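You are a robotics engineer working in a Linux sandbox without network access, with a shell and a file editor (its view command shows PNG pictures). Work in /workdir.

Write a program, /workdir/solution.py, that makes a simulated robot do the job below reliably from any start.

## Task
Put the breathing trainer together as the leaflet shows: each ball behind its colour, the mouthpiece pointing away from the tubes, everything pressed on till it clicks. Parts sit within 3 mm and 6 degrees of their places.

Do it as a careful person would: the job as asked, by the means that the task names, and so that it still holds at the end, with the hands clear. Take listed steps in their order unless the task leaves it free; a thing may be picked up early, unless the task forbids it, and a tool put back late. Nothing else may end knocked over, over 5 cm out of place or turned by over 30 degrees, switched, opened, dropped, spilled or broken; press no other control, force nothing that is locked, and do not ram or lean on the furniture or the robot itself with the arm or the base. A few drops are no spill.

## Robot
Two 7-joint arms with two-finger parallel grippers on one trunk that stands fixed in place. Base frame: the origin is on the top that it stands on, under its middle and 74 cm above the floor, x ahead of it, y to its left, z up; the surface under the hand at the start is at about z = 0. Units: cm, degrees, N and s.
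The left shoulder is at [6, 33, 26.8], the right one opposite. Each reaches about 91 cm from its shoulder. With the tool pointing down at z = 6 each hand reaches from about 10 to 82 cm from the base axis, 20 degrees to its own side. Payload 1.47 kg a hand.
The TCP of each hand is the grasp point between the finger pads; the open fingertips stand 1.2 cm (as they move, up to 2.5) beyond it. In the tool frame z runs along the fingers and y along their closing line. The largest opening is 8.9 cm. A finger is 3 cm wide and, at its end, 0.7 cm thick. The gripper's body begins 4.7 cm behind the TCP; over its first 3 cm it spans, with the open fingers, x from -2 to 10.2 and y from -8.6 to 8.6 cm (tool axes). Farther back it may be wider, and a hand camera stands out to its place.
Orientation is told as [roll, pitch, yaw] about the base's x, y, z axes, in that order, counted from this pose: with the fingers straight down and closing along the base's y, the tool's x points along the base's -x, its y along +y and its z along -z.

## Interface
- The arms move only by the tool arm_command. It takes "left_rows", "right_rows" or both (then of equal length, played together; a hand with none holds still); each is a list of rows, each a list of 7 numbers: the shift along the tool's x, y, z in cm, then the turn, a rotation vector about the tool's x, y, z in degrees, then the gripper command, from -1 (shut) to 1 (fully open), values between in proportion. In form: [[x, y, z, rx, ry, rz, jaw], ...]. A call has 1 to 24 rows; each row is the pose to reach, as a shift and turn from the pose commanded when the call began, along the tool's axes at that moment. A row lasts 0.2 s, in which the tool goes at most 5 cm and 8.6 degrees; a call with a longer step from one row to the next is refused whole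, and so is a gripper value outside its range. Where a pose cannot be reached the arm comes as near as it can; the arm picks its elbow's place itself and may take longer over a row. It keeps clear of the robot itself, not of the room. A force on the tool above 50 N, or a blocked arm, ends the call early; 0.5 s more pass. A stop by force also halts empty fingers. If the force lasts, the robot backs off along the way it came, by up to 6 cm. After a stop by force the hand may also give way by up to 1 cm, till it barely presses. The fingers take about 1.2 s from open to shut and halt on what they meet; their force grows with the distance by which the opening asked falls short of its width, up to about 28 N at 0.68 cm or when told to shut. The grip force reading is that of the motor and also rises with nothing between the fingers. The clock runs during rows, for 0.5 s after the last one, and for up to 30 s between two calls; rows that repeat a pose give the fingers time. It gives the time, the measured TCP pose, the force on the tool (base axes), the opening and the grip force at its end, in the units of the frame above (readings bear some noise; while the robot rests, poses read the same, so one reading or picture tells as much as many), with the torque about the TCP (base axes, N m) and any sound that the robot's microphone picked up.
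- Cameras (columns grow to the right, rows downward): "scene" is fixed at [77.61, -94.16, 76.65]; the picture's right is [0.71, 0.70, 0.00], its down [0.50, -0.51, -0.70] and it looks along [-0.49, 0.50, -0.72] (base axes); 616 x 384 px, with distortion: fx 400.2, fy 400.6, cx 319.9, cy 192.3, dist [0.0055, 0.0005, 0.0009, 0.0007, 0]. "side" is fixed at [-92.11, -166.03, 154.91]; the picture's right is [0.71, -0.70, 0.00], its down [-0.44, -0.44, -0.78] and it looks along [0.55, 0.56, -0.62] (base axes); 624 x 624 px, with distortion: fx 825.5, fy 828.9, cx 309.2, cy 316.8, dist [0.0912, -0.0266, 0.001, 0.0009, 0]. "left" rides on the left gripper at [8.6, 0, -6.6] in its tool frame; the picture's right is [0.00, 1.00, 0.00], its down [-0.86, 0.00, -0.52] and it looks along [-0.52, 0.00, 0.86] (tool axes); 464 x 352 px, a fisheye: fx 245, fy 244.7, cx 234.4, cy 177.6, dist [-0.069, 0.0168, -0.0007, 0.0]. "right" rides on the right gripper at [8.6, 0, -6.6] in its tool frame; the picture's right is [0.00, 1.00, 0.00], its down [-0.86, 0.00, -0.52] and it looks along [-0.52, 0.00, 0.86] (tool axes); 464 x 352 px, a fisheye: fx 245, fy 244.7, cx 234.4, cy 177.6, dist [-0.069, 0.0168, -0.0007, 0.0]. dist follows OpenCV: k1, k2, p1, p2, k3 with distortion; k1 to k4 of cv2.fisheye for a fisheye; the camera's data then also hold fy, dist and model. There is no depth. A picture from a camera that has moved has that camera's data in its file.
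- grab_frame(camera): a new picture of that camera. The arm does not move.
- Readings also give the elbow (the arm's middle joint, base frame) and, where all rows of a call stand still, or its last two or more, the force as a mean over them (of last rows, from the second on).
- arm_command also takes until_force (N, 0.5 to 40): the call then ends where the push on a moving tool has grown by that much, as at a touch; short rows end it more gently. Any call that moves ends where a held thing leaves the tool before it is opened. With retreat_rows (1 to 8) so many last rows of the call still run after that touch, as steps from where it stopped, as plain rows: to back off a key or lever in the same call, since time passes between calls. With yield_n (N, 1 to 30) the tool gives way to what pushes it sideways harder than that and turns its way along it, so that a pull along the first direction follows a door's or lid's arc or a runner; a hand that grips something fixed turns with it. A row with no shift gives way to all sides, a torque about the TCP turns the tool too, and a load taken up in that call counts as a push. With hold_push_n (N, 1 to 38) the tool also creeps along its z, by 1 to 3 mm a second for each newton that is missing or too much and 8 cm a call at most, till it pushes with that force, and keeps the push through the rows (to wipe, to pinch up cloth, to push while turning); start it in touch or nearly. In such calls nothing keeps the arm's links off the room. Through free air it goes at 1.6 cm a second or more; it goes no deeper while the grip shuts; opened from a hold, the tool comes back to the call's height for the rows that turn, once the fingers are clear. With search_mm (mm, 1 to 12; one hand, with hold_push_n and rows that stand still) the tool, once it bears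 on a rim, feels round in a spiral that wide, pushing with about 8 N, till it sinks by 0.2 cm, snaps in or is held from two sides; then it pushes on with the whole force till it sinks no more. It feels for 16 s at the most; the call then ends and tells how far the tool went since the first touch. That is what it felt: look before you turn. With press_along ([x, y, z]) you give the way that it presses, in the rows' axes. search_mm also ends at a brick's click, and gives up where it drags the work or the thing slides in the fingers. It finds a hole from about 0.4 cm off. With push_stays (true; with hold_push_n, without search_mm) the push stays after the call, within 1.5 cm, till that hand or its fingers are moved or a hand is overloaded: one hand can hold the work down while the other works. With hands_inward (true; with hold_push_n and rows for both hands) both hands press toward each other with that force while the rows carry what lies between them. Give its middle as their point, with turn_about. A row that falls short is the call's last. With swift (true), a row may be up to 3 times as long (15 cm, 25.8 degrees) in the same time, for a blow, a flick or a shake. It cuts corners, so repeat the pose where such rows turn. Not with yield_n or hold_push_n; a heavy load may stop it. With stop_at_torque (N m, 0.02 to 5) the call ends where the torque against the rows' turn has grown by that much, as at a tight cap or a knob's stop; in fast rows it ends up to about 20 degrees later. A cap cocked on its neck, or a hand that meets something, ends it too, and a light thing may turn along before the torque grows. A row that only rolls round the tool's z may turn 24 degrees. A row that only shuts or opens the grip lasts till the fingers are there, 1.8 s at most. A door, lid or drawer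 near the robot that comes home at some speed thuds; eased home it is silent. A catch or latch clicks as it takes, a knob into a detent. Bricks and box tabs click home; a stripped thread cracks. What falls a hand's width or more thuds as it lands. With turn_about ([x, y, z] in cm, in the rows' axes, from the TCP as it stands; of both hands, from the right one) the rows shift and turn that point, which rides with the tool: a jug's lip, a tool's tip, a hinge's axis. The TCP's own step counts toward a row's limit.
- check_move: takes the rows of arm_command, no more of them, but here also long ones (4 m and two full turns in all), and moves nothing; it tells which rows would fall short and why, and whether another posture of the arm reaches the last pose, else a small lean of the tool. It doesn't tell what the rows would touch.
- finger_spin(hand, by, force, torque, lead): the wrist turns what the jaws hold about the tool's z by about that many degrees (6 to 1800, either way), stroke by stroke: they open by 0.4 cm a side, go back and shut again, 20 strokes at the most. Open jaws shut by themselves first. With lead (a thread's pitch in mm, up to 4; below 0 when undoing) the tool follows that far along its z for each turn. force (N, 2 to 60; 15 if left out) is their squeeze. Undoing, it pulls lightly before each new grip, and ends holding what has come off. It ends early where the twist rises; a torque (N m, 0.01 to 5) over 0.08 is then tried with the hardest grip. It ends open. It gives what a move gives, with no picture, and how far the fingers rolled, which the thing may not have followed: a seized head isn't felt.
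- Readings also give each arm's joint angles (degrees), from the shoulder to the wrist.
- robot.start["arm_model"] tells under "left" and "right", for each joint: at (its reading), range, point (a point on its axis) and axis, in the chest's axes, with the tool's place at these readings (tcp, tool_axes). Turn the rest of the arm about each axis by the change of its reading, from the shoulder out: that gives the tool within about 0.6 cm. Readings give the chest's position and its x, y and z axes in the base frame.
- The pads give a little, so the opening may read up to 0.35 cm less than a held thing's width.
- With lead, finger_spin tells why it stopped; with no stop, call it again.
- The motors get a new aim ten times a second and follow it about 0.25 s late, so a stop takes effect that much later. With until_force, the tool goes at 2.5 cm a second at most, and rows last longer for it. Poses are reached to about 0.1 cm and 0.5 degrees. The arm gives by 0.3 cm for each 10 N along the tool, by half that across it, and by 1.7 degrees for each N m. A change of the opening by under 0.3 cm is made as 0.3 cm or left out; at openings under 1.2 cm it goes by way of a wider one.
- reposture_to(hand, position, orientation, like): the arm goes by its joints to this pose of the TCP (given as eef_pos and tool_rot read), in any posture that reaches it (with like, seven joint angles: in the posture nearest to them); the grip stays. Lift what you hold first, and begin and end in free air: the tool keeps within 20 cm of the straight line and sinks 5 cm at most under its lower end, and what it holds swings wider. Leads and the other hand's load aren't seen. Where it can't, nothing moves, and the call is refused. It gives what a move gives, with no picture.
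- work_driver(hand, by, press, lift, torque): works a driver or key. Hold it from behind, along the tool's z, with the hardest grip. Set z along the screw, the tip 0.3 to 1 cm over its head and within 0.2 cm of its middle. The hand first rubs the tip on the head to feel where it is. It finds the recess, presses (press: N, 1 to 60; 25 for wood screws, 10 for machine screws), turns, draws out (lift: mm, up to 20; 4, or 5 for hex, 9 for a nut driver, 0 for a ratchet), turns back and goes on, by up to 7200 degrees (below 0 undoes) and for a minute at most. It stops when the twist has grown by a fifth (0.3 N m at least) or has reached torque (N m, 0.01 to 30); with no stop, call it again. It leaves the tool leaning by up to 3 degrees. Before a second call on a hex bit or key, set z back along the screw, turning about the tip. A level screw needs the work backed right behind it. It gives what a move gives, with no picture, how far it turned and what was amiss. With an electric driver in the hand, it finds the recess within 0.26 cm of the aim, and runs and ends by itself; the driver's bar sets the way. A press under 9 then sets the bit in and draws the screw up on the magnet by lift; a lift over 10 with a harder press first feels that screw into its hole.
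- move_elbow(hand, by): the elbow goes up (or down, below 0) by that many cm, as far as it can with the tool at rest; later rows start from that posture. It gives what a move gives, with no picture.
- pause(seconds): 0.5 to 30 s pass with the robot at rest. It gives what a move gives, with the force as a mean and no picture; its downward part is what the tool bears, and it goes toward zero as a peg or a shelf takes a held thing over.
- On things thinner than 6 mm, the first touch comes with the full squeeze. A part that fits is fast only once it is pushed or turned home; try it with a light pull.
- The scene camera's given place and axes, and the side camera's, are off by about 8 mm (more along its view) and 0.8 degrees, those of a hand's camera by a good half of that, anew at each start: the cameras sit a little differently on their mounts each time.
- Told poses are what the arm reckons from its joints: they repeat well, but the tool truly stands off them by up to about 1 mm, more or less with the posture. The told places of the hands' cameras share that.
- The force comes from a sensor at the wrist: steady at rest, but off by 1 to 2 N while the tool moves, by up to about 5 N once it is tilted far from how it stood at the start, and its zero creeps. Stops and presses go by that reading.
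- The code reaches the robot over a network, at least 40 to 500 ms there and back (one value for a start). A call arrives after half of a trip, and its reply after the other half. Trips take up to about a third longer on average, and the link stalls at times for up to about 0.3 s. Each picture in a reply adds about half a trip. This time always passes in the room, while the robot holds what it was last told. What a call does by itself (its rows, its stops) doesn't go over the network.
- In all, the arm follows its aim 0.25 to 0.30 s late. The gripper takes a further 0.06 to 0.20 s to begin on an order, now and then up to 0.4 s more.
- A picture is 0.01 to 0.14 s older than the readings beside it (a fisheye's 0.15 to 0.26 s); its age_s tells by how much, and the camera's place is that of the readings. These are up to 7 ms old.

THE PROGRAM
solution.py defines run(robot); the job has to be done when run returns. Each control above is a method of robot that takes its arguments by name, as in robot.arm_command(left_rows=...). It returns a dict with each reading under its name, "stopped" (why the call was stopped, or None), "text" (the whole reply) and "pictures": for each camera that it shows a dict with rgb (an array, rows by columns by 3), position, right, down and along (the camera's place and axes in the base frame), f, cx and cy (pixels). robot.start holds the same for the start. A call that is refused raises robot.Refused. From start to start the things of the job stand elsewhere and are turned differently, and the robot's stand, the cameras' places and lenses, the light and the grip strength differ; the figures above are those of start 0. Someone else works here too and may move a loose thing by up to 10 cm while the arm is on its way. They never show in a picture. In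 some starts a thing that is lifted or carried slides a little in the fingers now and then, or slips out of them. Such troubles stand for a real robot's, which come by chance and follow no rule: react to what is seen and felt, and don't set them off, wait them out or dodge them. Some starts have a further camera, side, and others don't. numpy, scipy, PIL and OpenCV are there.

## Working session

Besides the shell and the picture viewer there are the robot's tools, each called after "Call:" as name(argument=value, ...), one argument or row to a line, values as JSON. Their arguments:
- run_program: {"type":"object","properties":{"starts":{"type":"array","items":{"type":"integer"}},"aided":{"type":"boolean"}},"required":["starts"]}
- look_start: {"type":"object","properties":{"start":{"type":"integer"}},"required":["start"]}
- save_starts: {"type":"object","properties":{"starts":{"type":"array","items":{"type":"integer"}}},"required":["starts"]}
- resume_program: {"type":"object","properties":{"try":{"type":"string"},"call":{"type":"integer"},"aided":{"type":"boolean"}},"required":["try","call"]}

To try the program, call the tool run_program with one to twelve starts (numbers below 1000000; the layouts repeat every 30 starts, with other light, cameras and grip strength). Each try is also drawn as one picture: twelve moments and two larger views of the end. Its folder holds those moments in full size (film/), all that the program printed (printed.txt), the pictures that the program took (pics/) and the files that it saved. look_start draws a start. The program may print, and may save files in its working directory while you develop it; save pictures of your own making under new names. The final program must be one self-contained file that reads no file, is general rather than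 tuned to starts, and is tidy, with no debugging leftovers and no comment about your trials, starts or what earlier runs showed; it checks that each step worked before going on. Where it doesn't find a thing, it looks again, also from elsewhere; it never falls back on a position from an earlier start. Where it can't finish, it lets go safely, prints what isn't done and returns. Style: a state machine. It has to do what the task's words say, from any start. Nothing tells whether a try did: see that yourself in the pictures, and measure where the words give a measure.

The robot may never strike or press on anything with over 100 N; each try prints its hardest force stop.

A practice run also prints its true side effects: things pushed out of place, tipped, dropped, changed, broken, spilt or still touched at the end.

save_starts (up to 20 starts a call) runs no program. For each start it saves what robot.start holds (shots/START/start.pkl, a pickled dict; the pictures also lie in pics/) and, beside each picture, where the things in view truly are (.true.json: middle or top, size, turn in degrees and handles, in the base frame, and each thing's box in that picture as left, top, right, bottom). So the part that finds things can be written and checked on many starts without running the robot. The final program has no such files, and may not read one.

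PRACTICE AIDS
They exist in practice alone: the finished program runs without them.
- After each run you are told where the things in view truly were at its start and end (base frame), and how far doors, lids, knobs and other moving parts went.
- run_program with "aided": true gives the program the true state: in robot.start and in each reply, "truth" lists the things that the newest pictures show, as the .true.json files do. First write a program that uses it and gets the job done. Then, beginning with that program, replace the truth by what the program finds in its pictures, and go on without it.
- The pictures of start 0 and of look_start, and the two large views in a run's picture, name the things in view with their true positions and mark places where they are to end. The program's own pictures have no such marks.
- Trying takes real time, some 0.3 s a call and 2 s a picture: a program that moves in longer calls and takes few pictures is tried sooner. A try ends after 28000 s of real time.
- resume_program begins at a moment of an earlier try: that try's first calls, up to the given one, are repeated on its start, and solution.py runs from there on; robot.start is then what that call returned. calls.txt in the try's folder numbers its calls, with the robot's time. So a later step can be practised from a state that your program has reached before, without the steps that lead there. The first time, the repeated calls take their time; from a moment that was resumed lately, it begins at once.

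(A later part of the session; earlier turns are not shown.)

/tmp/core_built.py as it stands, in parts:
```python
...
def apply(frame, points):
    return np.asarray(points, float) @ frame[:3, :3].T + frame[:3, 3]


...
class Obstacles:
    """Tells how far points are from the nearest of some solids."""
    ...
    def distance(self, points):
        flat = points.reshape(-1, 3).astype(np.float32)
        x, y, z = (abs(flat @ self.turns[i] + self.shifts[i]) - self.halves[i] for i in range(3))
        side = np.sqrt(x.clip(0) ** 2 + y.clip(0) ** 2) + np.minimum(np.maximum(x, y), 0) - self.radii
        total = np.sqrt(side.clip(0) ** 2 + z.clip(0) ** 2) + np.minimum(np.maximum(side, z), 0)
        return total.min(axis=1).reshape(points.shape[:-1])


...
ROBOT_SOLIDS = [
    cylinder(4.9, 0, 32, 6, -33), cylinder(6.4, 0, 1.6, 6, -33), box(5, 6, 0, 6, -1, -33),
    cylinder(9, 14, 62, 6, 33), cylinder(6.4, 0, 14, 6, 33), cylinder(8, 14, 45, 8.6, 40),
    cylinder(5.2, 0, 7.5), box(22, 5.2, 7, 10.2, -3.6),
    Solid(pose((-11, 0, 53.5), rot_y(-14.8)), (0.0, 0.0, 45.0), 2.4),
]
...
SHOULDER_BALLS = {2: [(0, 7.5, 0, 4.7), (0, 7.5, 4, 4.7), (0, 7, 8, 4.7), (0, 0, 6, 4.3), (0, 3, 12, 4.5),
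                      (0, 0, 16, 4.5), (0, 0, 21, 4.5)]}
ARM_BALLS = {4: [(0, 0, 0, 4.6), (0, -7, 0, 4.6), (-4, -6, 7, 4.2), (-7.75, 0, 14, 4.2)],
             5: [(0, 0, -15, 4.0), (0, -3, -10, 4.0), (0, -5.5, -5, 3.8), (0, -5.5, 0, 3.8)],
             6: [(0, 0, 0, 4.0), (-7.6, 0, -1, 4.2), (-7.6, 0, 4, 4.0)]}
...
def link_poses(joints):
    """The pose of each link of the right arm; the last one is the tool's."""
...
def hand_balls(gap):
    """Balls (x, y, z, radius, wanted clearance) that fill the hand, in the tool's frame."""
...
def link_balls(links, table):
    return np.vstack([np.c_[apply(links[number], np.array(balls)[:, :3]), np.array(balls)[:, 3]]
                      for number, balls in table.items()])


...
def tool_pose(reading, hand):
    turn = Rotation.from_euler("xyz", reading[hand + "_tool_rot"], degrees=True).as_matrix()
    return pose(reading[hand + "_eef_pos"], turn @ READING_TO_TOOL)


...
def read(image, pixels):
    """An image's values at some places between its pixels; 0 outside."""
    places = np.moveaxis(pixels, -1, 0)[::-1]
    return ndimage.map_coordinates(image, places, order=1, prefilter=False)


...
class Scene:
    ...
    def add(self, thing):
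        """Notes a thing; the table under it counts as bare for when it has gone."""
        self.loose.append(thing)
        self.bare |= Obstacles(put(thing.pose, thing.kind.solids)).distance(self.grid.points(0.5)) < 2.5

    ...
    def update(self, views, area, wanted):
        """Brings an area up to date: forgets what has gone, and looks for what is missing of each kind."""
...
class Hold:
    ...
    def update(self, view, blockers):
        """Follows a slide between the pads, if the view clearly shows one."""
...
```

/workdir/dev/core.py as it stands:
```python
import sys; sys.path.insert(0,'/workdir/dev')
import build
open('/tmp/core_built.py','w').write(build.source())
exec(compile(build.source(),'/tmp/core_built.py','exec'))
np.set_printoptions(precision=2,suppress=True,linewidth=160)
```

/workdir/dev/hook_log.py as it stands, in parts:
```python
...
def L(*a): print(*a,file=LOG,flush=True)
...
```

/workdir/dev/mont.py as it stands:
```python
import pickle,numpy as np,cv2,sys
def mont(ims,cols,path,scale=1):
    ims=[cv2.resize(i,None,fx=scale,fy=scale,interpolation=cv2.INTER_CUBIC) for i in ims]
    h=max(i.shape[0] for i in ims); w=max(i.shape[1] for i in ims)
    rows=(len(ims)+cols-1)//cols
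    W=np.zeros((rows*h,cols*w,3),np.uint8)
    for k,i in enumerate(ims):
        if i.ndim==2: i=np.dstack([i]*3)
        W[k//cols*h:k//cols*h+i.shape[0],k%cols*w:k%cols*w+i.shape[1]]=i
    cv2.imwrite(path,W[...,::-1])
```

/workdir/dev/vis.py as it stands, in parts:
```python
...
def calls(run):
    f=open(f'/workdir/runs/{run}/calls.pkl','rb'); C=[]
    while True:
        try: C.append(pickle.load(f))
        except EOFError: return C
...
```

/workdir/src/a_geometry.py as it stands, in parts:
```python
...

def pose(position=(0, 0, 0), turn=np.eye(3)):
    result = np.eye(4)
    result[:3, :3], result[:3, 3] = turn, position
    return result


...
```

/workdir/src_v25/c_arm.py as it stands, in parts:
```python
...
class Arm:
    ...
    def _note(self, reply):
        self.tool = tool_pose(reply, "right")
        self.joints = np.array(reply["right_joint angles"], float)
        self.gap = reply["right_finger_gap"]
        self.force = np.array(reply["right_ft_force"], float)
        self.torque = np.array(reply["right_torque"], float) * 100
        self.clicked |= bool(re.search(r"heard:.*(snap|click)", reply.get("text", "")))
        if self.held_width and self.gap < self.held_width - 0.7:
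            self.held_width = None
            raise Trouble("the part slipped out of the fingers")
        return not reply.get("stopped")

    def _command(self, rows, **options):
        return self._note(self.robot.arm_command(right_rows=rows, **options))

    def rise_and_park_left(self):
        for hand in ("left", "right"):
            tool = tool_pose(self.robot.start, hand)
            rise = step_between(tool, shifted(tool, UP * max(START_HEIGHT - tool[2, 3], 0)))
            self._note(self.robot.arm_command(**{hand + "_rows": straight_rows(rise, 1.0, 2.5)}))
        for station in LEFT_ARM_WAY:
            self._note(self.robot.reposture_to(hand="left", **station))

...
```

```bash
cd /workdir && python3 - <<'E'
import sys; sys.path.insert(0,'dev')
from vis import *
import os
for d in sorted(glob.glob('runs/0[12]*')):
    if not os.path.exists(d+'/calls.pkl') or not os.path.exists(d+'/log.txt'): continue
    C=calls(d[5:]); L=open(d+'/log.txt').read().split('\n'); marks=[]; cur=None
    for l in L:
        m=re.match(r"   plan \('([a-z ]+)', (\w+)",l)
        if m: cur=m[1]
        m=re.match(r'([A-Z_]+) call (\d+)',l)
        if m: marks.append((int(m[2]),m[1],cur))
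    for n,c in enumerate(C[1:],1):
        if isinstance(c[2],str): continue
        h=re.search(r'heard: (.*)',c[2].get('text',''))
        if h and h[1].strip() not in('snap',):
            st=[m for m in marks if m[0]<n][-1]
            print(d[5:],n,st[1:],'|',h[1],'|','spiral' if 'search_mm' in c[1] else c[1].get('until_force',''))
E
```

```text
012_start31 258 ('SEAT', 'tube') | pop | spiral
012_start46 162 ('SEAT', 'red ball') | thud | 
012_start46 188 ('SEAT', 'yellow ball') | thud | 
012_start46 260 ('SEAT', 'green ball') | thud | 
012_start46 296 ('SEAT', 'cover') | pop, snap | spiral
013_start31 556 ('DROP_IN', 'red ball') | thud | 
013_start31 584 ('DROP_IN', 'yellow ball') | thud | 
013_start31 613 ('DROP_IN', 'green ball') | thud | 
013_start34 183 ('DROP_IN', 'red ball') | thud | 
013_start34 212 ('DROP_IN', 'yellow ball') | thud | 
013_start34 241 ('DROP_IN', 'green ball') | thud | 
013_start46 274 ('DROP_IN', 'red ball') | thud | 
013_start46 302 ('DROP_IN', 'yellow ball') | thud | 
013_start46 332 ('DROP_IN', 'green ball') | thud | 
016_start34 152 ('DROP_IN', 'red ball') | thud | 
016_start34 182 ('DROP_IN', 'yellow ball') | thud | 
016_start34 213 ('DROP_IN', 'green ball') | thud | 
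016_start34 241 ('PRESS_ON', 'cover') | pop, pop, pop, snap | spiral
016_start46 191 ('DROP_IN', 'red ball') | thud | 
016_start46 252 ('DROP_IN', 'green ball') | thud | 
016_start46 269 ('PICK', 'cover') | thud | 
016_start49 119 ('PRESS_ON', 'tube') | pop | spiral
016_start57 77 ('CHECK', 'tube') | thud, thud, thud, thud | 
018_start31 193 ('DROP_IN', 'red ball') | thud | 
018_start31 223 ('DROP_IN', 'yellow ball') | thud | 
018_start31 256 ('DROP_IN', 'green ball') | thud | 
018_start31 285 ('PRESS_ON', 'cover') | pop, snap | spiral
018_start32 200 ('DROP_IN', 'red ball') | thud | 
018_start32 230 ('DROP_IN', 'yellow ball') | thud | 
018_start32 260 ('DROP_IN', 'green ball') | thud | 
018_start32 290 ('PRESS_ON', 'cover') | pop, pop, snap, pop | spiral
018_start37 271 ('DROP_IN', 'red ball') | thud | 
018_start37 301 ('DROP_IN', 'yellow ball') | thud | 
018_start37 331 ('DROP_IN', 'green ball') | thud | 
018_start37 360 ('PRESS_ON', 'cover') | pop, snap | spiral
018_start49 186 ('DROP_IN', 'red ball') | thud | 
018_start49 218 ('DROP_IN', 'yellow ball') | thud | 
018_start49 285 ('PRESS_ON', 'cover') | pop, snap | 25
018_start56 86 ('ALIGN', 'tube') | thud | 6.0
018_start57 147 ('DROP_IN', 'red ball') | thud | 
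018_start57 178 ('DROP_IN', 'yellow ball') | thud | 
018_start57 209 ('DROP_IN', 'green ball') | thud | 
024_start66 187 ('DROP_IN', 'red ball') | thud | 
024_start66 217 ('DROP_IN', 'yellow ball') | thud | 
024_start66 248 ('DROP_IN', 'green ball') | thud | 
024_start67 154 ('DROP_IN', 'red ball') | thud | 
024_start67 185 ('DROP_IN', 'yellow ball') | thud | 
024_start67 216 ('DROP_IN', 'green ball') | thud | 
024_start68 156 ('DROP_IN', 'red ball') | thud | 
024_start68 186 ('DROP_IN', 'yellow ball') | thud | 
024_start68 216 ('DROP_IN', 'green ball') | thud | 
024_start69 172 ('DROP_IN', 'red ball') | thud | 
024_start69 203 ('DROP_IN', 'yellow ball') | thud | 
024_start69 233 ('DROP_IN', 'green ball') | thud | 
024_start70 154 ('DROP_IN', 'red ball') | thud | 
024_start70 184 ('DROP_IN', 'yellow ball') | thud | 
024_start86 199 ('DROP_IN', 'red ball') | thud | 
024_start86 229 ('DROP_IN', 'yellow ball') | thud | 
024_start87 152 ('DROP_IN', 'red ball') | thud | 
024_start87 183 ('DROP_IN', 'yellow ball') | thud | 
024_start87 214 ('DROP_IN', 'green ball') | thud | 
024_start92 177 ('DROP_IN', 'red ball') | thud | 
024_start92 207 ('DROP_IN', 'yellow ball') | thud | 
024_start92 237 ('DROP_IN', 'green ball') | thud | 
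025_start101 186 ('DROP_IN', 'yellow ball') | thud | 
025_start101 217 ('DROP_IN', 'green ball') | thud | 
025_start101 247 ('FEEL', 'cover') | pop, snap | spiral
025_start102 160 ('DROP_IN', 'red ball') | thud | 
025_start102 191 ('DROP_IN', 'yellow ball') | thud | 
025_start102 222 ('DROP_IN', 'green ball') | thud | 
025_start103 152 ('DROP_IN', 'red ball') | thud | 
025_start103 182 ('DROP_IN', 'yellow ball') | thud | 
025_start103 212 ('DROP_IN', 'green ball') | thud | 
025_start104 153 ('DROP_IN', 'red ball') | thud | 
025_start104 183 ('DROP_IN', 'yellow ball') | thud | 
025_start104 213 ('DROP_IN', 'green ball') | thud | 
025_start105 151 ('DROP_IN', 'red ball') | thud | 
025_start105 181 ('DROP_IN', 'yellow ball') | thud | 
025_start105 211 ('DROP_IN', 'green ball') | thud | 
025_start106 153 ('DROP_IN', 'red ball') | thud | 
025_start106 183 ('DROP_IN', 'yellow ball') | thud | 
025_start106 214 ('DROP_IN', 'green ball') | thud | 
025_start107 153 ('DROP_IN', 'red ball') | thud | 
025_start107 190 ('DROP_IN', 'yellow ball') | thud | 
025_start107 222 ('DROP_IN', 'green ball') | thud | 
025_start107 239 ('PICK', 'cover') | thud | 
025_start108 152 ('DROP_IN', 'red ball') | thud | 
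025_start108 182 ('DROP_IN', 'yellow ball') | thud | 
025_start108 212 ('DROP_IN', 'green ball') | thud | 
025_start110 158 ('DROP_IN', 'red ball') | thud | 
025_start110 188 ('DROP_IN', 'yellow ball') | thud | 
025_start110 219 ('DROP_IN', 'green ball') | thud | 
026_start111 103 ('PICK', 'tube') | thud | 
026_start111 160 ('PICK', 'tube') | thud | 
026_start111 217 ('PICK', 'red ball') | thud | 
026_start111 295 ('DROP_IN', 'red ball') | thud | 
026_start111 313 ('PICK', 'yellow ball') | thud | 
026_start111 353 ('DROP_IN', 'yellow ball') | thud | 
026_start111 371 ('PICK', 'green ball') | thud | 
026_start111 447 ('DROP_IN', 'green ball') | thud | 
026_start111 465 ('PICK', 'cover') | thud | 
026_start111 528 ('PICK', 'filter') | thud | 
026_start112 220 ('PICK', 'red ball') | thud, thud | 
026_start112 389 ('PICK', 'yellow ball') | thud | 
026_start112 688 ('PICK', 'green ball') | thud | 
026_start112 755 ('DROP_IN', 'green ball') | thud | 
026_start112 774 ('PICK', 'cover') | thud | 
026_start112 830 ('PICK', 'filter') | thud | 
026_start113 103 ('PICK', 'tube') | thud | 
026_start113 159 ('PICK', 'tube') | thud | 
026_start113 279 ('PICK', 'yellow ball') | thud | 
026_start113 421 ('PICK', 'green ball') | thud | 
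026_start113 422 ('PICK', 'green ball') | thud, thud | 
026_start113 575 ('FIND', 'green ball') | thud | 
026_start113 650 ('PICK', 'filter') | thud | 
026_start114 55 ('PICK', 'tube') | thud | 
026_start114 114 ('PICK', 'tube') | thud | 
026_start114 224 ('PICK', 'red ball') | thud | 
026_start114 264 ('DROP_IN', 'red ball') | thud | 
026_start114 282 ('PICK', 'yellow ball') | thud | 
026_start114 322 ('DROP_IN', 'yellow ball') | thud | 
026_start114 340 ('PICK', 'green ball') | thud | 
026_start114 380 ('DROP_IN', 'green ball') | thud | 
026_start114 398 ('PICK', 'cover') | thud | 
026_start114 558 ('PICK', 'mouthpiece') | thud | 
027_start115 197 ('DROP_IN', 'red ball') | thud | 
027_start115 257 ('DROP_IN', 'green ball') | thud | 
027_start118 152 ('DROP_IN', 'red ball') | thud | 
027_start118 182 ('DROP_IN', 'yellow ball') | thud | 
027_start118 212 ('DROP_IN', 'green ball') | thud | 
027_start119 162 ('DROP_IN', 'red ball') | thud | 
027_start119 192 ('DROP_IN', 'yellow ball') | thud | 
027_start119 222 ('DROP_IN', 'green ball') | thud | 
027_start120 179 ('DROP_IN', 'red ball') | thud | 
027_start120 240 ('DROP_IN', 'green ball') | thud | 
027_start121 154 ('DROP_IN', 'red ball') | thud | 
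027_start121 184 ('DROP_IN', 'yellow ball') | thud | 
027_start121 215 ('DROP_IN', 'green ball') | thud | 
027_start123 162 ('DROP_IN', 'red ball') | thud | 
027_start123 192 ('DROP_IN', 'yellow ball') | thud | 
027_start123 223 ('DROP_IN', 'green ball') | thud | 
027_start124 194 ('DROP_IN', 'yellow ball') | thud | 
027_start124 225 ('DROP_IN', 'green ball') | thud | 
027_start124 255 ('FEEL', 'cover') | pop, pop | spiral
027_start125 177 ('DROP_IN', 'red ball') | thud | 
027_start125 207 ('DROP_IN', 'yellow ball') | thud | 
027_start125 237 ('DROP_IN', 'green ball') | thud | 
027_start142 185 ('DROP_IN', 'red ball') | thud | 
027_start142 215 ('DROP_IN', 'yellow ball') | thud | 
027_start143 330 ('DROP_IN', 'red ball') | thud | 
027_start143 362 ('DROP_IN', 'yellow ball') | thud | 
027_start143 394 ('DROP_IN', 'green ball') | thud | 
```

```bash
cd /workdir && python3 - <<'E'
import sys; sys.path.insert(0,'dev')
from vis import *
for r,n0 in (('012_start46',296),('016_start34',241),('018_start31',285),('018_start32',290),('018_start37',360),('018_start49',285),('025_start101',247),('016_start49',119),('012_start31',258)):
    C=calls(r); out=[]
    G=[n for n,c in enumerate(C) if n and c[0]=='grab_frame' and not isinstance(c[2],str) and c[2].get('truth')]
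    for n in [g for g in G if g<n0][-1:]+[g for g in G if g>n0][:1]+G[-1:]:
        T=C[n][2]['truth']; out.append((n,[t['centre'][2] for t in T if 'tube' in t['name']],[t['centre'][2] for t in T if 'cover' in t['name']]))
    print(r,out)
    for n in range(n0-1,n0+3):
        c=C[n]
        if c[0]=='arm_command': print('     ',n,{k:v for k,v in c[1].items() if k in('until_force','hold_push_n')},c[2]['right_eef_pos'],c[2]['right_ft_force'],re.findall('heard: (.*)',c[2]['text']))
print(C[G[-1]][2]['truth'][:3])
E
```

```text
012_start46 [(294, [7.4, 7.4, 7.4], [15.8]), (301, [7.4, 7.4, 7.4], [13.4]), (454, [7.4, 7.4, 7.4], [13.4])]
      295 {'until_force': 6.0} [29.36, -45.52, 16.88] [0.3, -0.2, -0.4] []
      296 {'hold_push_n': 29} [28.89, -45.64, 15.4] [-0.6, 0.7, -0.5] ['pop, snap']
      297 {} [28.93, -45.66, 15.43] [0.2, -0.2, 0.3] []
      298 {} [28.91, -45.67, 18.31] [-0.1, -0.1, 0.3] []
016_start34 [(238, [7.4, 7.4, 7.4], [16.0]), (247, [7.4, 7.4, 7.4], [13.4]), (332, [7.4, 7.4, 7.4], [13.4])]
      240 {'until_force': 3} [22.99, -48.1, 15.78] [-0.6, 0.3, 0.4] []
      241 {'hold_push_n': 26} [22.75, -47.98, 15.17] [-2.3, 1.4, 2.3] ['pop, pop, pop, snap']
      242 {} [22.83, -48.0, 15.16] [-0.4, 0.6, 0.2] []
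      243 {} [22.77, -48.02, 18.25] [0.0, 0.4, 0.0] []
018_start31 [(281, [7.4, 7.4, 7.4], [16.0]), (290, [7.4, 7.4, 7.4], [13.4]), (373, [7.4, 7.4, 7.4], [13.4])]
      284 {'until_force': 25} [17.51, -48.94, 15.65] [-1.0, 0.7, 2.2] []
      285 {'hold_push_n': 26} [17.47, -49.22, 15.54] [-0.6, 1.5, 0.8] ['pop, snap']
      286 {} [17.52, -49.31, 15.54] [0.0, -0.2, 0.4] []
      287 {} [17.5, -49.3, 18.27] [0.0, -0.1, 0.1] []
018_start32 [(286, [7.4, 7.4, 7.4], [16.0]), (295, [7.4, 7.4, 7.4], [13.4]), (333, [7.4, 7.4, 7.4], [13.4])]
      289 {'until_force': 25} [16.62, -5.76, 15.79] [-1.5, -1.3, -0.2] []
      290 {'hold_push_n': 26} [16.43, -5.58, 15.17] [-1.4, -1.8, 0.9] ['pop, pop, snap, pop']
      291 {} [16.43, -5.58, 15.16] [-0.1, -0.6, -0.8] []
      292 {} [16.47, -5.57, 18.36] [-0.1, -0.9, -0.8] []
018_start37 [(356, [7.4, 7.4, 7.4], [16.0]), (366, [7.4, 7.4, 7.4], [13.4]), (423, [7.4, 7.4, 7.4], [13.4])]
      359 {'until_force': 25} [25.82, -38.27, 15.36] [-0.6, 1.0, 2.5] []
      360 {'hold_push_n': 26} [25.42, -38.13, 15.26] [-1.2, 0.7, -2.4] ['pop, snap']
      361 {} [25.53, -38.14, 15.34] [-0.9, 0.9, 0.9] []
      362 {} [25.53, -38.15, 18.28] [-1.0, 1.1, 0.4] []
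018_start49 [(282, [7.4, 7.4, 7.4], [16.0]), (290, [7.4, 7.4, 7.4], [13.4]), (403, [7.4, 7.4, 7.4], [13.4])]
      284 {'until_force': 6.0} [7.94, -65.19, 15.35] [-0.4, 0.5, 0.8] []
      285 {'until_force': 25} [7.91, -65.24, 15.23] [-0.6, 1.9, 1.3] ['pop, snap']
      286 {} [7.89, -65.25, 15.23] [-0.1, -0.4, -0.3] []
      287 {} [7.91, -65.19, 18.23] [0.0, -0.4, -0.1] []
025_start101 [(242, [7.4, 7.4, 7.4], [15.5]), (252, [7.4, 7.4, 7.4], [13.4]), (684, [7.4, 7.4, 7.4], [13.4])]
      246 {} [27.34, -43.92, 15.86] [-2.5, 0.2, 6.0] []
      247 {'hold_push_n': 26} [27.02, -43.85, 15.29] [-2.1, 1.5, 0.5] ['pop, snap']
      248 {} [27.12, -43.96, 15.39] [-0.2, 0.1, -0.4] []
      249 {} [27.07, -43.94, 18.26] [-0.2, 0.1, -0.3] []
016_start49 [(115, [6.4, 9.2, 7.4], [0.9]), (121, [6.4, 8.1, 7.5], [0.9]), (235, [6.4, 6.6, 7.5], [0.9])]
      118 {'hold_push_n': 22} [0.65, -64.55, 13.11] [1.2, 1.1, 7.1] []
      119 {'hold_push_n': 29} [1.03, -64.01, 12.96] [-6.4, 0.4, 10.6] ['pop']
012_start31 [(256, [9.6, 7.4, 7.4], [0.9]), (261, [21.9, 7.4, 7.4], [0.9]), (308, [1.4, 13.7, 13.2], [0.9])]
      257 {'until_force': 6.0} [18.39, -51.27, 13.55] [0.2, -2.0, 0.5] []
      258 {'hold_push_n': 38} [18.37, -51.94, 12.76] [-0.1, 2.8, 11.7] ['pop']
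      259 {} [18.48, -51.76, 26.58] [-0.4, 0.0, 0.1] []
[{'name': 'trainer base', 'centre': [5.6, -62.6, 13.3], 'size': [15.2, 10.8, 13.7], 'yaw': -59.0, 'tilt': 8, 'foot_top_z': [5.5, 21.1]}, {'name': 'red ball', 'centre': [26.8, -30.6, 1.7], 'size': [2.1, 2.1, 2.1], 'yaw': 151.0, 'tilt': 1, 'foot_top_z': [0.6, 2.7]}, {'name': 'yellow ball', 'centre': [32.6, -20.1, 1.7], 'size': [2.1, 2.1, 2.1], 'yaw': 151.0, 'tilt': 1, 'foot_top_z': [0.6, 2.7]}]
```

```bash
cd /workdir && grep -n "VERIFY" -A60 runs/027_start125/log.txt | cut -c1-190 | grep -v "spot \(red\|green\|yellow\|tube\|cover\|filter\|base\|tray\)" | head -64
```

```text
175:VERIFY call 300 t 468.6 cpu 38
176-   spot mouthpiece 0 views []  []
177-   study mouthpiece False 0 views [0.00 0.00 0.00 0.00 0.00]  err [-0.02 0.12 0.08] tilt 93.6/94
178-   !! Trouble the mouthpiece is not where it was | call 300 tool [21.57 -11.80 18.72] gap 4.81 None [-0.5, 0.4, 0.0]
179-RECOVER call 300 t 468.6 cpu 39
180-CHOOSE call 300 t 468.6 cpu 39
181-FIND call 300 t 468.6 cpu 39
182-   spot mouthpiece 2 views [0.86 0.86 0.52 0.48 0.45]  ['err [0.01 0.06 0.06] tilt 92.9/94']
183-CHOOSE call 306 t None cpu 40
184:VERIFY call 306 t None cpu 40
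185-   spot mouthpiece 0 views []  []
186-   study mouthpiece False 0 views [0.00 0.00 0.00 0.00 0.00]  err [0.01 0.06 0.06] tilt 92.9/94
187-   !! Trouble the mouthpiece is not where it was | call 306 tool [16.26 -39.70 26.97] gap 4.81 None None
188-RECOVER call 306 t None cpu 41
189-CHOOSE call 306 t None cpu 41
190-FIND call 306 t None cpu 41
191-   spot mouthpiece 2 views [0.94 0.94 0.50 0.48 0.45]  []
192-   spot mouthpiece 2 views [0.93 0.91 0.48 0.45 0.44]  []
193-   spot mouthpiece 6 views [0.97 0.92 0.90 0.89 0.81]  []
194-   spot mouthpiece 1 views [0.84 0.52 0.49 0.41 0.34]  []
195-   spot mouthpiece 1 views [0.92 0.58 0.55 0.51 0.43]  ['err [-0.41 -0.30 0.35] tilt 0.0/94']
196-CHOOSE call 343 t None cpu 51
197-   plan ('mouthpiece', True, 'lean 40>40 cost 9.0', '[10.44 -41.38 0.00]', '[21.12 -11.75 4.40]')
198-PICK call 343 t None cpu 51
199-   !! NoWay there is no clear way for the arm | call 352 tool [15.49 -57.02 56.32] gap 4.13 None [-0.3, 0.3, -0.1]
200-RECOVER call 352 t 543.8 cpu 52
201-CHOOSE call 352 t 543.8 cpu 52
202-   plan ('mouthpiece', True, 'lean 40>40 cost 12.0', '[10.44 -41.38 0.00]', '[21.12 -11.75 4.40]')
203-PICK call 352 t 543.8 cpu 52
204-   !! NoWay there is no clear way for the arm | call 360 tool [24.22 -64.01 58.98] gap 4.13 None [-0.2, 0.1, -0.2]
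205-RECOVER call 360 t 551.3 cpu 53
206-CHOOSE call 360 t 551.3 cpu 53
207-   plan ('mouthpiece', True, 'lean 40>40 cost 12.2', '[10.44 -41.38 0.00]', '[21.12 -11.75 4.40]')
208-PICK call 360 t 551.3 cpu 53
209-   !! NoWay there is no clear way for the arm | call 368 tool [24.19 -63.95 58.87] gap 4.13 None [-0.3, 0.2, 0.0]
210-RECOVER call 368 t 560.7 cpu 54
211-CHOOSE call 368 t 560.7 cpu 54
212-   plan ('mouthpiece', True, 'lean 40>40 cost 15.0', '[10.44 -41.38 0.00]', '[21.12 -11.75 4.40]')
213-PICK call 368 t 560.7 cpu 54
214-   !! NoWay there is no clear way for the arm | call 376 tool [24.21 -63.98 59.06] gap 4.13 None [-0.2, 0.3, 0.2]
215-RECOVER call 376 t 570.1 cpu 54
216-CHOOSE call 376 t 570.1 cpu 54
217-   plan ('mouthpiece', True, 'lean 40>40 cost 15.2', '[10.44 -41.38 0.00]', '[21.12 -11.75 4.40]')
218-PICK call 376 t 570.1 cpu 54
219-   !! NoWay there is no clear way for the arm | call 384 tool [24.15 -64.09 58.97] gap 4.13 None [0.0, 0.0, 0.1]
220-RECOVER call 384 t 579.7 cpu 55
221-CHOOSE call 384 t 579.7 cpu 55
222-   plan ('mouthpiece', True, 'lean 40>40 cost 18.0', '[10.44 -41.38 0.00]', '[21.12 -11.75 4.40]')
223-PICK call 384 t 579.7 cpu 55
224-   !! NoWay there is no clear way for the arm | call 392 tool [24.14 -64.00 59.03] gap 4.13 None [-0.4, 0.1, 0.4]
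225-RECOVER call 392 t 589.3 cpu 56
226-CHOOSE call 392 t 589.3 cpu 56
227-   plan ('mouthpiece', True, 'lean 40>40 cost 18.2', '[10.44 -41.38 0.00]', '[21.12 -11.75 4.40]')
228-PICK call 392 t 589.3 cpu 56
229-   !! NoWay there is no clear way for the arm | call 400 tool [24.16 -63.90 59.00] gap 4.13 None [-0.3, 0.3, 0.5]
230-RECOVER call 400 t 598.7 cpu 56
231-CHOOSE call 400 t 598.7 cpu 56
232-   plan ('mouthpiece', True, 'lean 40>40 cost 21.0', '[10.44 -41.38 0.00]', '[21.12 -11.75 4.40]')
233-PICK call 400 t 598.7 cpu 56
234-   !! NoWay there is no clear way for the arm | call 408 tool [24.21 -63.95 58.97] gap 4.13 None [-0.4, -0.1, 0.3]
235-RECOVER call 408 t 608.2 cpu 57
236-CHOOSE call 408 t 608.2 cpu 57
237-   plan ('mouthpiece', True, 'lean 40>40 cost 21.2', '[10.44 -41.38 0.00]', '[21.12 -11.75 4.40]')
238-PICK call 408 t 608.2 cpu 57
```

```bash
cd /workdir && python3 - <<'E'
import sys; sys.path.insert(0,'dev')
from vis import *
C=calls('027_start125')
for n in range(343,362):
    c=C[n]
    if c[0]=='reposture_to': print(n,np.round(c[1]['position'],1),np.round(c[1]['like']),'->',c[2][:230] if isinstance(c[2],str) else np.round(c[2]['right_joint angles']))
import collections
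cnt=collections.Counter()
for d in sorted(glob.glob('runs/02[4-7]*')):
    try: C=calls(d[5:])
    except: continue
    k=[re.sub(r'[-\d.]+','#',c[2])[:150] for c in C[1:] if isinstance(c[2],str)]
    if k: print(d[5:],len(k),sum(c[0]=='reposture_to' for c in C[1:]))
    cnt.update(k)
print(cnt)
E
```

```text
345 [ 24.1 -63.8  39. ] [-60. -22.   0. 112.   0.  90. -58.] -> [-59. -22.  -1. 112.  -0.  90. -57.]
346 [ 10.9 -41.4  19. ] [-23. -47.   2. 163. -13. 101. -20.] -> it found no way there; nothing moved
347 [ 24.2 -63.8  49. ] [-62. -15.   2.  88.   0. 107. -58.] -> [-57. -15.  -2.  88.  -1. 106. -57.]
348 [ 10.9 -41.4  19. ] [-23. -47.   2. 163. -13. 101. -20.] -> it found no way there; nothing moved
349 [ 24.2 -63.8  58.9] [-54.   3.  -6.  47.   0. 130. -58.] -> [-57.   3.  -3.  47.   0. 130. -58.]
350 [ 10.9 -41.4  19. ] [-23. -47.   2. 163. -13. 101. -20.] -> it found no way there; nothing moved
351 [ 15.4 -57.   56.4] [ -66.  -48.    0.  107.   -3.   92. -104.] -> [-11. -52. -13. 105. -33. 105. -73.]
352 [ 10.9 -41.4  19. ] [-23. -47.   2. 163. -13. 101. -20.] -> it found no way there; nothing moved
354 [ 10.9 -41.4  19. ] [-23. -47.   2. 163. -13. 101. -20.] -> it found no way there; nothing moved
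355 [ 24.1 -63.8  39. ] [-60. -22.   0. 112.   0.  90. -58.] -> [-58. -22.  -1. 112.  -0.  90. -58.]
356 [ 10.9 -41.4  19. ] [-23. -47.   2. 163. -13. 101. -20.] -> it found no way there; nothing moved
357 [ 24.1 -63.9  49. ] [-59. -15.  -0.  88.  -0. 107. -58.] -> [-57. -15.  -2.  88.  -1. 106. -58.]
358 [ 10.9 -41.4  19. ] [-23. -47.   2. 163. -13. 101. -20.] -> it found no way there; nothing moved
359 [ 24.2 -63.9  59. ] [-64.   3.   5.  47.  -0. 130. -58.] -> [-57.   4.  -3.  46.   0. 130. -58.]
360 [ 10.9 -41.4  19. ] [-23. -47.   2. 163. -13. 101. -20.] -> it found no way there; nothing moved
024_start86 1 63
025_start105 12 136
026_start113 60 287
027_start125 52 143
Counter({'it found no way there; nothing moved': 125})
```

```bash
cd /workdir && cat > /tmp/x.py <<'E'
import sys; sys.path.insert(0,'/workdir/dev')
from vis import *
R=[]; ob=Obstacles(ROBOT_SOLIDS[:3]); ob2=Obstacles(ROBOT_SOLIDS[3:])
for d in sorted(glob.glob('/workdir/runs/0[12]*')):
    if d.split('/')[-1]<'016': continue
    try: C=calls(d.split('/')[-1])
    except: continue
    gap=8.9; q0=None
    for n,c in enumerate(C[1:],1):
        if c[0]=='reposture_to' and c[1]['hand']=='right':
            q=np.array(c[1]['like']); b=hand_balls(round(gap,1)).copy(); b[:,4]=0; L=link_poses(q); T=L[7]
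            sh=link_balls(L,SHOULDER_BALLS); hb=np.c_[apply(T,b[:,:3]),b[:,3]]; arm=link_balls(L,ARM_BALLS)
            dd=lambda a,b:(norm(a[:,None,:3]-b[:,:3],axis=2)-a[:,3:]-b[:,3]).min()
            R.append((isinstance(c[2],str),(ob.distance(hb[:,:3])-hb[:,3]).min(),(ob2.distance(hb[:,:3])-hb[:,3]).min(),dd(hb,sh),dd(arm[-5:],sh),(ob2.distance(arm[:,:3])-arm[:,3]).min(),*T[:3,3],*q,d[-12:],n))
        if not isinstance(c[2],str): gap=c[2].get('right_finger_gap',gap)
seen=set()
print('refused')
for r in R:
    k=tuple(np.round(np.array(r[6:9])/2))
    if r[0] and k not in seen: seen.add(k); print(np.array(r[1:6]).round(1),np.array(r[6:9]).round(),np.array(r[9:16]).round(),r[16:])
for j,name in ((1,'col'),(2,'other'),(3,'hand-sh'),(4,'wrist-sh'),(5,'arm-other')):
    print('accepted, least',name)
    seen=set()
    for r in sorted([r for r in R if not r[0]],key=lambda r:r[j]):
        k=tuple(np.round(np.array(r[6:9])/2))
        if k in seen: continue
        seen.add(k); print('  ',np.array(r[1:6]).round(1),np.array(r[6:9]).round(),np.array(r[9:16]).round(),r[16:])
        if len(seen)>4: break
print(len(R))
E
python3 /tmp/x.py
```

```text
refused
[ 1.8 34.4  6.1 11.2 25. ] [ 18. -38.  20.] [ -6. -87.  -1. 171.  -8.  95.  80.] ('/018_start57', 365)
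[20.8 56.1 11.8 27.1 47.3] [ 23. -58.  30.] [ 150. -109.   26.  104.   36.  170.   90.] ('/024_start86', 36)
[ 2.1 36.5  4.8 13.  13.8] [ 15. -41.  24.] [-33. -87.   1. 166.  -3.  98.  52.] ('025_start105', 283)
[ 1.5 27.2  6.2 15.2 24.4] [ 16. -31.  19.] [ -6. -39.   1. 159.   7. 100.   8.] ('026_start113', 296)
[ 2.1 33.4  5.2 12.4 23.7] [ 18. -35.  22.] [-10. -85.   0. 167.  -1.  97.  74.] ('026_start113', 463)
[ 1.2 35.4  5.9 14.5 18.9] [ 11. -41.  19.] [-23. -47.   2. 163. -13. 101. -20.] ('027_start125', 346)
accepted, least col
   [ 2.1 29.5  4.5 12.2 27. ] [ 18. -32.  22.] [  2. -85.  -0. 167.   1.  97. -74.] ('026_start113', 459)
   [ 2.1 36.5  4.8 13.  13.8] [ 15. -41.  24.] [-33. -87.   1. 166.  -3.  98.  52.] ('025_start105', 478)
   [ 2.2 32.8  5.4 16.9 16.1] [  1. -40.  30.] [-127.  -91.   -0.  155.    0.  108.    0.] ('026_start112', 299)
   [ 2.4 34.5  3.2 13.2 12.9] [ 18. -39.  25.] [-35. -86.  -0. 164.   5.  95. -38.] ('/016_start31', 47)
   [ 2.4 27.9  5.2 14.2 27.1] [ 18. -31.  30.] [  12. -103.    6.  162.   -1.   99.   16.] ('/024_start69', 34)
accepted, least other
   [16.9  1.9 16.8 19.7  6.8] [ 5. -4. 22.] [  93.  -35.   -1.  149.   -0.   67. -138.] ('026_start112', 443)
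   [22.7  2.  23.8 21.5  7. ] [ 6.  1. 22.] [ 91. -27.  -0. 144.   0.  62.   0.] ('026_start112', 421)
   [21.4  2.3 23.4 20.6  6.5] [ 5. -1. 22.] [ 92. -30.   0. 146.   1.  63. -34.] ('026_start112', 433)
   [14.1  2.3 15.8 14.4  6.7] [ 1. -7. 20.] [101. -50.   1. 162.  -2.  60.  18.] ('/016_start31', 93)
   [15.5  2.6 18.6 20.7  8.4] [ 1. -7. 30.] [101. -51.   1. 146.  -2.  77.  18.] ('/016_start31', 96)
accepted, least hand-sh
   [ 2.8 35.   2.9 12.2 14.3] [ 17. -39.  22.] [-32. -84.   0. 167.   1.  96. -46.] ('025_start105', 294)
   [ 2.4 34.5  3.2 13.2 12.9] [ 18. -39.  25.] [-35. -86.  -0. 164.   5.  95. -38.] ('/016_start31', 47)
   [ 3.6 31.2  3.5 16.9 16.1] [  1. -40.  30.] [-127.  -91.   -0.  155.    0.  108.    0.] ('/016_start31', 59)
   [ 4.9 23.5  3.8 13.9 28.3] [ 18. -21.  30.] [  7. -79.  -0. 158.  23.  96. -78.] ('025_start105', 34)
   [ 3.3 23.9  4.2 11.9 30.2] [ 18. -26.  22.] [ 21. -80.   0. 167.   5.  92. -74.] ('025_start107', 161)
accepted, least wrist-sh
   [ 5.6 12.4  9.2  8.1 22.1] [ 13. -14.  20.] [ 57. -78.   0. 175.  12.  71. 134.] ('/024_start92', 179)
   [ 5.6 12.5  9.2  8.2 22.3] [ 13. -14.  20.] [ 58. -78.  -0. 175.  12.  71. 134.] ('/018_start32', 202)
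   [ 7.  17.7  7.6  8.4 28.6] [ 18. -18.  20.] [ 33. -77.  -1. 174.  15.  76. 114.] ('025_start108', 184)
   [ 7.5 43.2  5.3  8.6  9.8] [ 18. -50.  19.] [-99. -52.   0. 169.  37.  83.  56.] ('027_start142', 323)
   [ 6.4 17.3  6.2  8.7 28.1] [ 16. -18.  20.] [ 34. -76.  -0. 173.  17.  80. 100.] ('025_start108', 154)
accepted, least arm-other
   [ 9.6  3.8 11.8 17.4  2.6] [  2. -15.  19.] [112. -40.   2. 156.  -7.  85. -20.] ('/024_start92', 276)
   [ 6.9 41.5  7.1 10.3  3. ] [ 19. -46.  21.] [-59. -75.   1. 170.  11.  79. 118.] ('/024_start68', 365)
   [ 6.8 43.   6.6 10.2  3.4] [ 15. -49.  20.] [-85. -66.   1. 168.  18.  81.  76.] ('025_start110', 160)
   [ 7.  44.1  9.9 13.1  3.5] [ 20. -51.  26.] [-71. -69.   6. 161.  17.  75. 136.] ('025_start107', 244)
   [ 9.  45.5  8.9  9.6  3.6] [ 13. -53.  20.] [-89. -67.  -0. 170.  17.  73. 100.] ('025_start110', 221)
3663
```

```bash
cd /workdir && cat > /tmp/x.py <<'E'
import sys; sys.path.insert(0,'/workdir/dev')
from vis import *
import collections
R=[]; ob=Obstacles(ROBOT_SOLIDS[:3]); ob2=Obstacles(ROBOT_SOLIDS[3:]); msg=collections.Counter()
for d in sorted(glob.glob('/workdir/runs/0[12]*')):
    if d.split('/')[-1]<'016': continue
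    try: C=calls(d.split('/')[-1])
    except: continue
    for n,c in enumerate(C[1:],1):
        if c[0]=='arm_command' and not isinstance(c[2],str) and 'right_rows' in c[1]:
            gap=c[2]['right_finger_gap']; T=tool_pose(c[2],'right'); b=hand_balls(round(gap,1)); hb=np.c_[apply(T,b[:,:3]),b[:,3]]
            last=c[2]['text'].split('\n')[-1]; last='' if re.match('(chest|right_|left_|heard|stopped in row \d+ \(right hand\): the force on the tool changed)',last) else last
            if last: msg[re.sub(r'[-\d.]+','#',last)[:200]]+=1
            R.append(((ob.distance(hb[:,:3])-hb[:,3]).min(),(ob2.distance(hb[:,:3])-hb[:,3]).min(),*T[:3,3],d[-12:],n,last[:90]))
for j in (0,1):
    seen=set()
    for r in sorted(R,key=lambda r:r[j]):
        k=(r[5],r[6]//12)
        if k in seen: continue
        seen.add(k); print('  ',np.array(r[:2]).round(1),np.array(r[2:5]).round(),r[5:])
        if len(seen)>6: break
    print()
for k,v in msg.most_common(): print(v,k)
E
python3 /tmp/x.py 2>&1 | grep -v Warn
```

```text
  last=c[2]['text'].split('\n')[-1]; last='' if re.match('(chest|right_|left_|heard|stopped in row \d+ \(right hand\): the force on the tool changed)',last) else last
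   [ 1.8 14.9] [ 13. -21.  23.] ('026_start112', 881, '')
   [ 1.9 36.6] [ 15. -41.  23.] ('025_start105', 481, '')
   [ 2.3 29.6] [ 18. -34.   4.] ('026_start113', 415, '')
   [ 2.6 27. ] [ 20. -31.  18.] ('/024_start69', 266, '')
   [ 2.9 23.2] [ 17. -29.   4.] ('/024_start66', 170, '')
   [ 3.  24.5] [ 18. -31.   4.] ('027_start124', 147, '')
   [ 3.  23.9] [ 18. -31.   4.] ('/016_start34', 133, '')

   [21.1  0.1] [10. -1.  4.] ('027_start142', 228, '')
   [28.   0.6] [ 9.  4. 13.] ('026_start112', 390, '')
   [21.4  0.6] [10. -1.  6.] ('027_start142', 225, '')
   [14.5  0.7] [10. -9.  4.] ('027_start142', 167, '')
   [14.5  0.8] [10. -9.  4.] ('027_start142', 168, '')
   [20.7  0.8] [10. -1.  4.] ('026_start112', 682, '')
   [21.   0.8] [10. -1.  4.] ('026_start112', 684, '')

103 head pan, tilt: [#, #]
70 stops so far: #, the hardest at # N
22 stopped in row # (right hand): it sank and bears again, or is held from two sides; the commanded pose is now the measured one
7 stopped in row # (right hand): the held thing left the tool; the commanded pose is now the measured one
```

```bash
cd /workdir && grep -n "plan ('mouthpiece'" -A62 runs/027_start143/log.txt | cut -c1-190 | grep -v "spot \(red\|green\|yellow\|tube\|cover\|filter\|tray\)" | head -70; grep -n "SLID" -B8 -A12 runs/027_start143/log.txt | head -34 | cut -c1-190
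```

```text
247:   plan ('mouthpiece', False, 'lean 40>53 cost 15.2', '[33.04 -56.37 1.37]', '[18.00 -60.00 0.00]')
248-PICK call 470 t None cpu 55
249-   track mouthpiece True 1.00/48 err [-0.00 -0.00 0.08] tilt 93.6/94
250-   track mouthpiece True 0.77/117 0.91/161 0.77/162 err [0.10 -0.03 0.11] tilt 95.6/94
251-   closed 4.55 26.8 [-0.2, -0.6, -0.1]
252-   hold0 0.34/101 1.00 bias [0.00 0.00 0.00 0.00 0.00 0.00] err [-0.04 -0.01 -0.02] tilt 95.6/95
253-CARRY call 483 t 705.1 cpu 56
254-   hold (1, 0.11) 0.97/87 saw [0.04 0.00 0.11 0.00 1.45 0.00] SLID [0.04 0.00 0.11 0.00 1.45 0.00] gap 4.55 err [-0.02 0.04 0.11] tilt 94.2/95 n 485
255-SET_DOWN call 487 t 711.2 cpu 56
256-   hold (1, 0.14) 0.55/86 saw [0.01 -0.00 0.13 -0.00 1.05 -0.00] SLID [0.01 -0.00 0.13 -0.00 1.05 -0.00] gap 4.51 err [0.04 -0.01 -0.08] dyaw -3.8 tilt 1.2/0 n 489
257-   hold (1, 0.53) 0.69/82 saw [-0.09 -0.00 0.08 -0.00 0.33 0.00]  gap 4.51 err [-0.02 -0.05 -0.10] dyaw -3.2 tilt 0.2/1 n 492
258-CHOOSE call 496 t 727.5 cpu 56
259:   plan ('mouthpiece', True, 'lean 11>11 cost 4.6', '[30.00 -51.00 0.00]', '[35.96 -40.79 4.40]')
260-PICK call 496 t 727.5 cpu 56
261-   track mouthpiece True 0.98/51 err [-0.04 0.03 -0.05] dyaw -0.3 tilt 0.0/0
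262-   track mouthpiece True 0.99/90 0.97/141 0.97/141 err [-0.06 -0.02 -0.05] dyaw -0.3 tilt 0.0/0
263-   closed 2.48 28.0 [-0.1, -0.4, 0.0]
264-   hold0 0.66/79 0.66 bias [0.07 -0.00 0.02 0.01 0.12 0.09] err [-0.09 0.10 0.02] dyaw -0.2 tilt 0.2/0
265-CARRY call 510 t 751.4 cpu 56
266-   hold same 0.76 err [-0.08 0.05 -0.02] dyaw -0.3 tilt 0.2/0 n 512
267-ALIGN call 513 t 754.5 cpu 56
268-   hold same 0.82 err [-0.04 -0.02 0.03] dyaw 0.7 tilt 0.4/0 n 515
269-   track base True 1.00/36 1.00/36 err [0.02 -0.02 -0.05] dyaw -0.4
270-   hold same 0.92 err [-0.08 0.07 -0.05] dyaw 0.7 tilt 0.3/0 n 518
271-   track base False 0.00/0 err [0.02 -0.02 -0.05] dyaw -0.4
272-   !! Trouble the base is not where it was | call 518 tool [35.58 -40.82 9.80] gap 2.48 None None
273-RECOVER call 518 t None cpu 57
274-CHOOSE call 519 t 763.2 cpu 57
275-FIND call 519 t 763.2 cpu 57
276-   hold same 0.73 err [0.03 0.07 -0.04] dyaw 0.2 tilt 10.3/10 n 522
277-   hold same 0.96 err [-0.09 -0.03 0.02] dyaw 0.0 tilt 10.2/10 n 525
278-   spot base 2 views [0.21 0.16 0.12 0.12 0.11]  []
279-   hold same 0.72 err [0.04 -0.02 -0.02] dyaw 0.2 tilt 10.1/10 n 528
280-   hold (1, 0.46) 0.50/77 saw [0.03 -0.00 -0.06 0.33 0.14 -1.65]  gap 2.48 err [0.01 0.08 -0.02] dyaw 0.3 tilt 10.3/10 n 531
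281-   spot base 2 views [0.59 0.58 0.17 0.09 0.08]  ['err [-0.03 0.01 -0.05] dyaw -0.6']
282-CHOOSE call 531 t None cpu 58
283-CARRY call 531 t None cpu 58
284-   hold (1, 0.49) 0.47/78 saw [0.02 -0.00 -0.03 0.17 0.09 -0.86]  gap 2.48 err [0.01 0.08 -0.02] dyaw 0.3 tilt 10.3/10 n 533
285-ALIGN call 534 t 788.8 cpu 58
286-   hold same 0.82 err [-0.14 0.03 -0.04] dyaw 0.2 tilt 0.1/0 n 536
287-   track base True 0.97/37 0.97/37 err [-0.02 -0.05 -0.05] dyaw -0.7
288-   hold same 0.94 err [-0.12 0.08 -0.02] dyaw 0.7 tilt 0.5/0 n 539
289-   track base False 0.00/0 err [-0.02 -0.05 -0.05] dyaw -0.7
290-   !! Trouble the base is not where it was | call 539 tool [35.61 -40.74 9.85] gap 2.48 None None
291-RECOVER call 539 t None cpu 58
292-CHOOSE call 540 t 797.4 cpu 58
293-FIND call 540 t 797.4 cpu 58
294-   hold same 0.75 err [-0.05 0.13 -0.06] dyaw 0.0 tilt 10.4/10 n 543
295-   hold same 0.94 err [-0.08 0.04 0.04] dyaw 0.2 tilt 10.2/10 n 546
296-   spot base 2 views [0.19 0.16 0.12 0.08 0.08]  []
297-   hold same 0.68 err [0.02 -0.08 0.00] dyaw -0.1 tilt 10.3/10 n 549
298-   hold (1, 0.51) 0.47/77 saw [0.02 -0.00 -0.04 -0.01 0.04 0.07]  gap 2.48 err [0.02 -0.01 -0.04] dyaw 0.1 tilt 10.4/10 n 552
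299-   spot base 2 views [0.57 0.55 0.17 0.16 0.09]  ['err [-0.03 0.01 -0.05] dyaw -0.6']
300-CHOOSE call 552 t None cpu 60
301-CARRY call 552 t None cpu 60
302-   hold (1, 0.49) 0.52/78 saw [0.03 -0.00 -0.05 -0.08 -0.09 0.40]  gap 2.48 err [0.02 -0.01 -0.04] dyaw 0.1 tilt 10.4/10 n 554
303-ALIGN call 555 t 822.7 cpu 60
304-   hold same 0.84 err [-0.06 0.11 0.06] dyaw 0.1 tilt 0.2/0 n 557
305-   track base True 0.97/36 0.97/36 err [-0.01 -0.11 -0.05] dyaw -0.7
306-   hold same 0.94 err [-0.10 0.02 -0.05] dyaw 0.6 tilt 0.2/0 n 560
307-   track base False 0.00/0 err [-0.01 -0.11 -0.05] dyaw -0.7
308-   !! Trouble the base is not where it was | call 560 tool [35.63 -40.90 9.87] gap 2.48 None None
309-RECOVER call 560 t None cpu 60
310-CHOOSE call 561 t 831.4 cpu 60
311-FIND call 561 t 831.4 cpu 60
312-   hold same 0.71 err [-0.02 0.13 -0.05] dyaw -0.1 tilt 10.2/10 n 564
313-   hold same 0.97 err [-0.06 0.01 -0.01] dyaw -0.3 tilt 10.1/10 n 567
314-   spot base 2 views [0.18 0.15 0.13 0.13 0.12]  []
315-   hold (1, 0.47) 0.77/60 saw [-0.01 0.00 -0.08 1.15 1.19 -5.72] SLID [-0.01 0.00 -0.08 1.15 1.19 -5.72] gap 2.48 err [-0.03 -0.08 -0.03] dyaw -2.6 tilt 8.9/9 n 570
316-   hold same 0.62 err [0.06 -0.03 0.03] dyaw -2.1 tilt 9.1/9 n 573
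58-   track tube True 0.81/59 0.74/97 0.74/97 err [0.01 -0.03 0.00] tilt 0.0/0
59-   closed 2.76 28.0 [-0.2, -0.2, 0.2]
60-   hold0 0.96/70 0.94 bias [0.11 -0.00 -0.02 0.25 -0.08 -0.05] err [-0.10 0.09 0.01] tilt 0.2/0
61-CARRY call 116 t 200.4 cpu 33
62-   hold same 0.83 err [-0.14 0.03 -0.00] tilt 0.5/1 n 118
63-ALIGN call 119 t 204.5 cpu 33
64-   hold (1, 0.16) 0.85/67 saw [0.10 0.00 0.02 0.00 -0.26 0.00]  gap 2.73 err [-0.20 -0.10 -0.00] tilt 0.2/0 n 121
65-   track base True 1.00/147 1.00/147 err [0.01 -0.02 -0.05] dyaw -0.6
66:   hold (36, 0.12) 0.61/63 saw [-0.18 0.00 0.24 0.00 -2.32 0.01] SLID [-0.18 0.00 0.24 0.00 -2.32 0.01] gap 2.73 err [-0.51 -0.11 0.22] tilt 1.9/0 n 124
67-   track base True 0.97/151 0.98/295 0.98/297 err [-0.00 -0.00 -0.05] dyaw -0.6
68-FEEL call 124 t None cpu 33
69-   bear 0 short [0.00 -0.02 0.48] cop [1.45 0.25] F [-2.2, -0.3, 6.7]  n 128
70-   hold same 0.84 err [-0.57 -0.06 0.23] tilt 0.2/2 n 131
71-   bear 0 short [-0.14 0.01 0.49] cop [1.53 1.40] F [-2.1, -0.7, 6.8]  n 134
72-   hold same 0.86 err [-0.57 -0.07 0.23] tilt 0.5/2 n 137
73-   bear 0 short [-0.22 -0.09 0.46] cop [-0.46 0.17] F [-2.1, -0.3, 6.8]  n 141
74-   hold same 0.86 err [-0.57 -0.06 0.33] tilt 0.5/2 n 144
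75-   bear 0 short [-0.02 -0.14 0.46] cop [2.34 -0.25] F [-2.2, -0.5, 6.8]  n 147
76-   hold same 0.86 err [-0.55 -0.08 0.23] tilt 0.2/2 n 150
77-   bear 0 short [-0.09 -0.16 0.44] cop [0.48 2.09] F [-2.2, -0.8, 6.7]  n 153
78-   hold same 0.86 err [-0.58 -0.05 0.20] tilt 0.2/2 n 156
--
170-CARRY call 348 t 499.1 cpu 41
171-   hold same 1.00 err [-0.08 0.02 0.04] n 350
172-ALIGN call 352 t 505.0 cpu 41
173-   hold same 0.81 err [0.00 0.02 0.01] n 354
174-   track base True 0.99/169 0.99/169 err [-0.10 -0.01 -0.05] dyaw -0.3
175-   hold (1, 0.74) 0.81/43 saw [0.04 0.00 -0.09 -0.00 0.00 -0.00]  gap 2.06 err [0.00 0.06 0.05] n 357
176-   track base True 1.00/177 1.00/349 1.00/346 err [-0.10 0.00 -0.05] dyaw -0.3
177-DROP_IN call 357 t None cpu 41
178:   hold (1, 0.67) 0.86/42 saw [0.08 0.00 -0.14 -0.00 -0.00 -0.00] SLID [0.08 0.00 -0.14 -0.00 -0.00 -0.00] gap 2.06 err [0.10 -0.00 -0.17] n 361
179-   track base True 1.00/190 1.00/188 err [-0.10 -0.01 -0.05] dyaw -0.3
180-CHECK call 363 t 515.4 cpu 42
181-   track base True 0.99/160 0.99/161 err [-0.11 0.03 -0.05] dyaw -0.4
```

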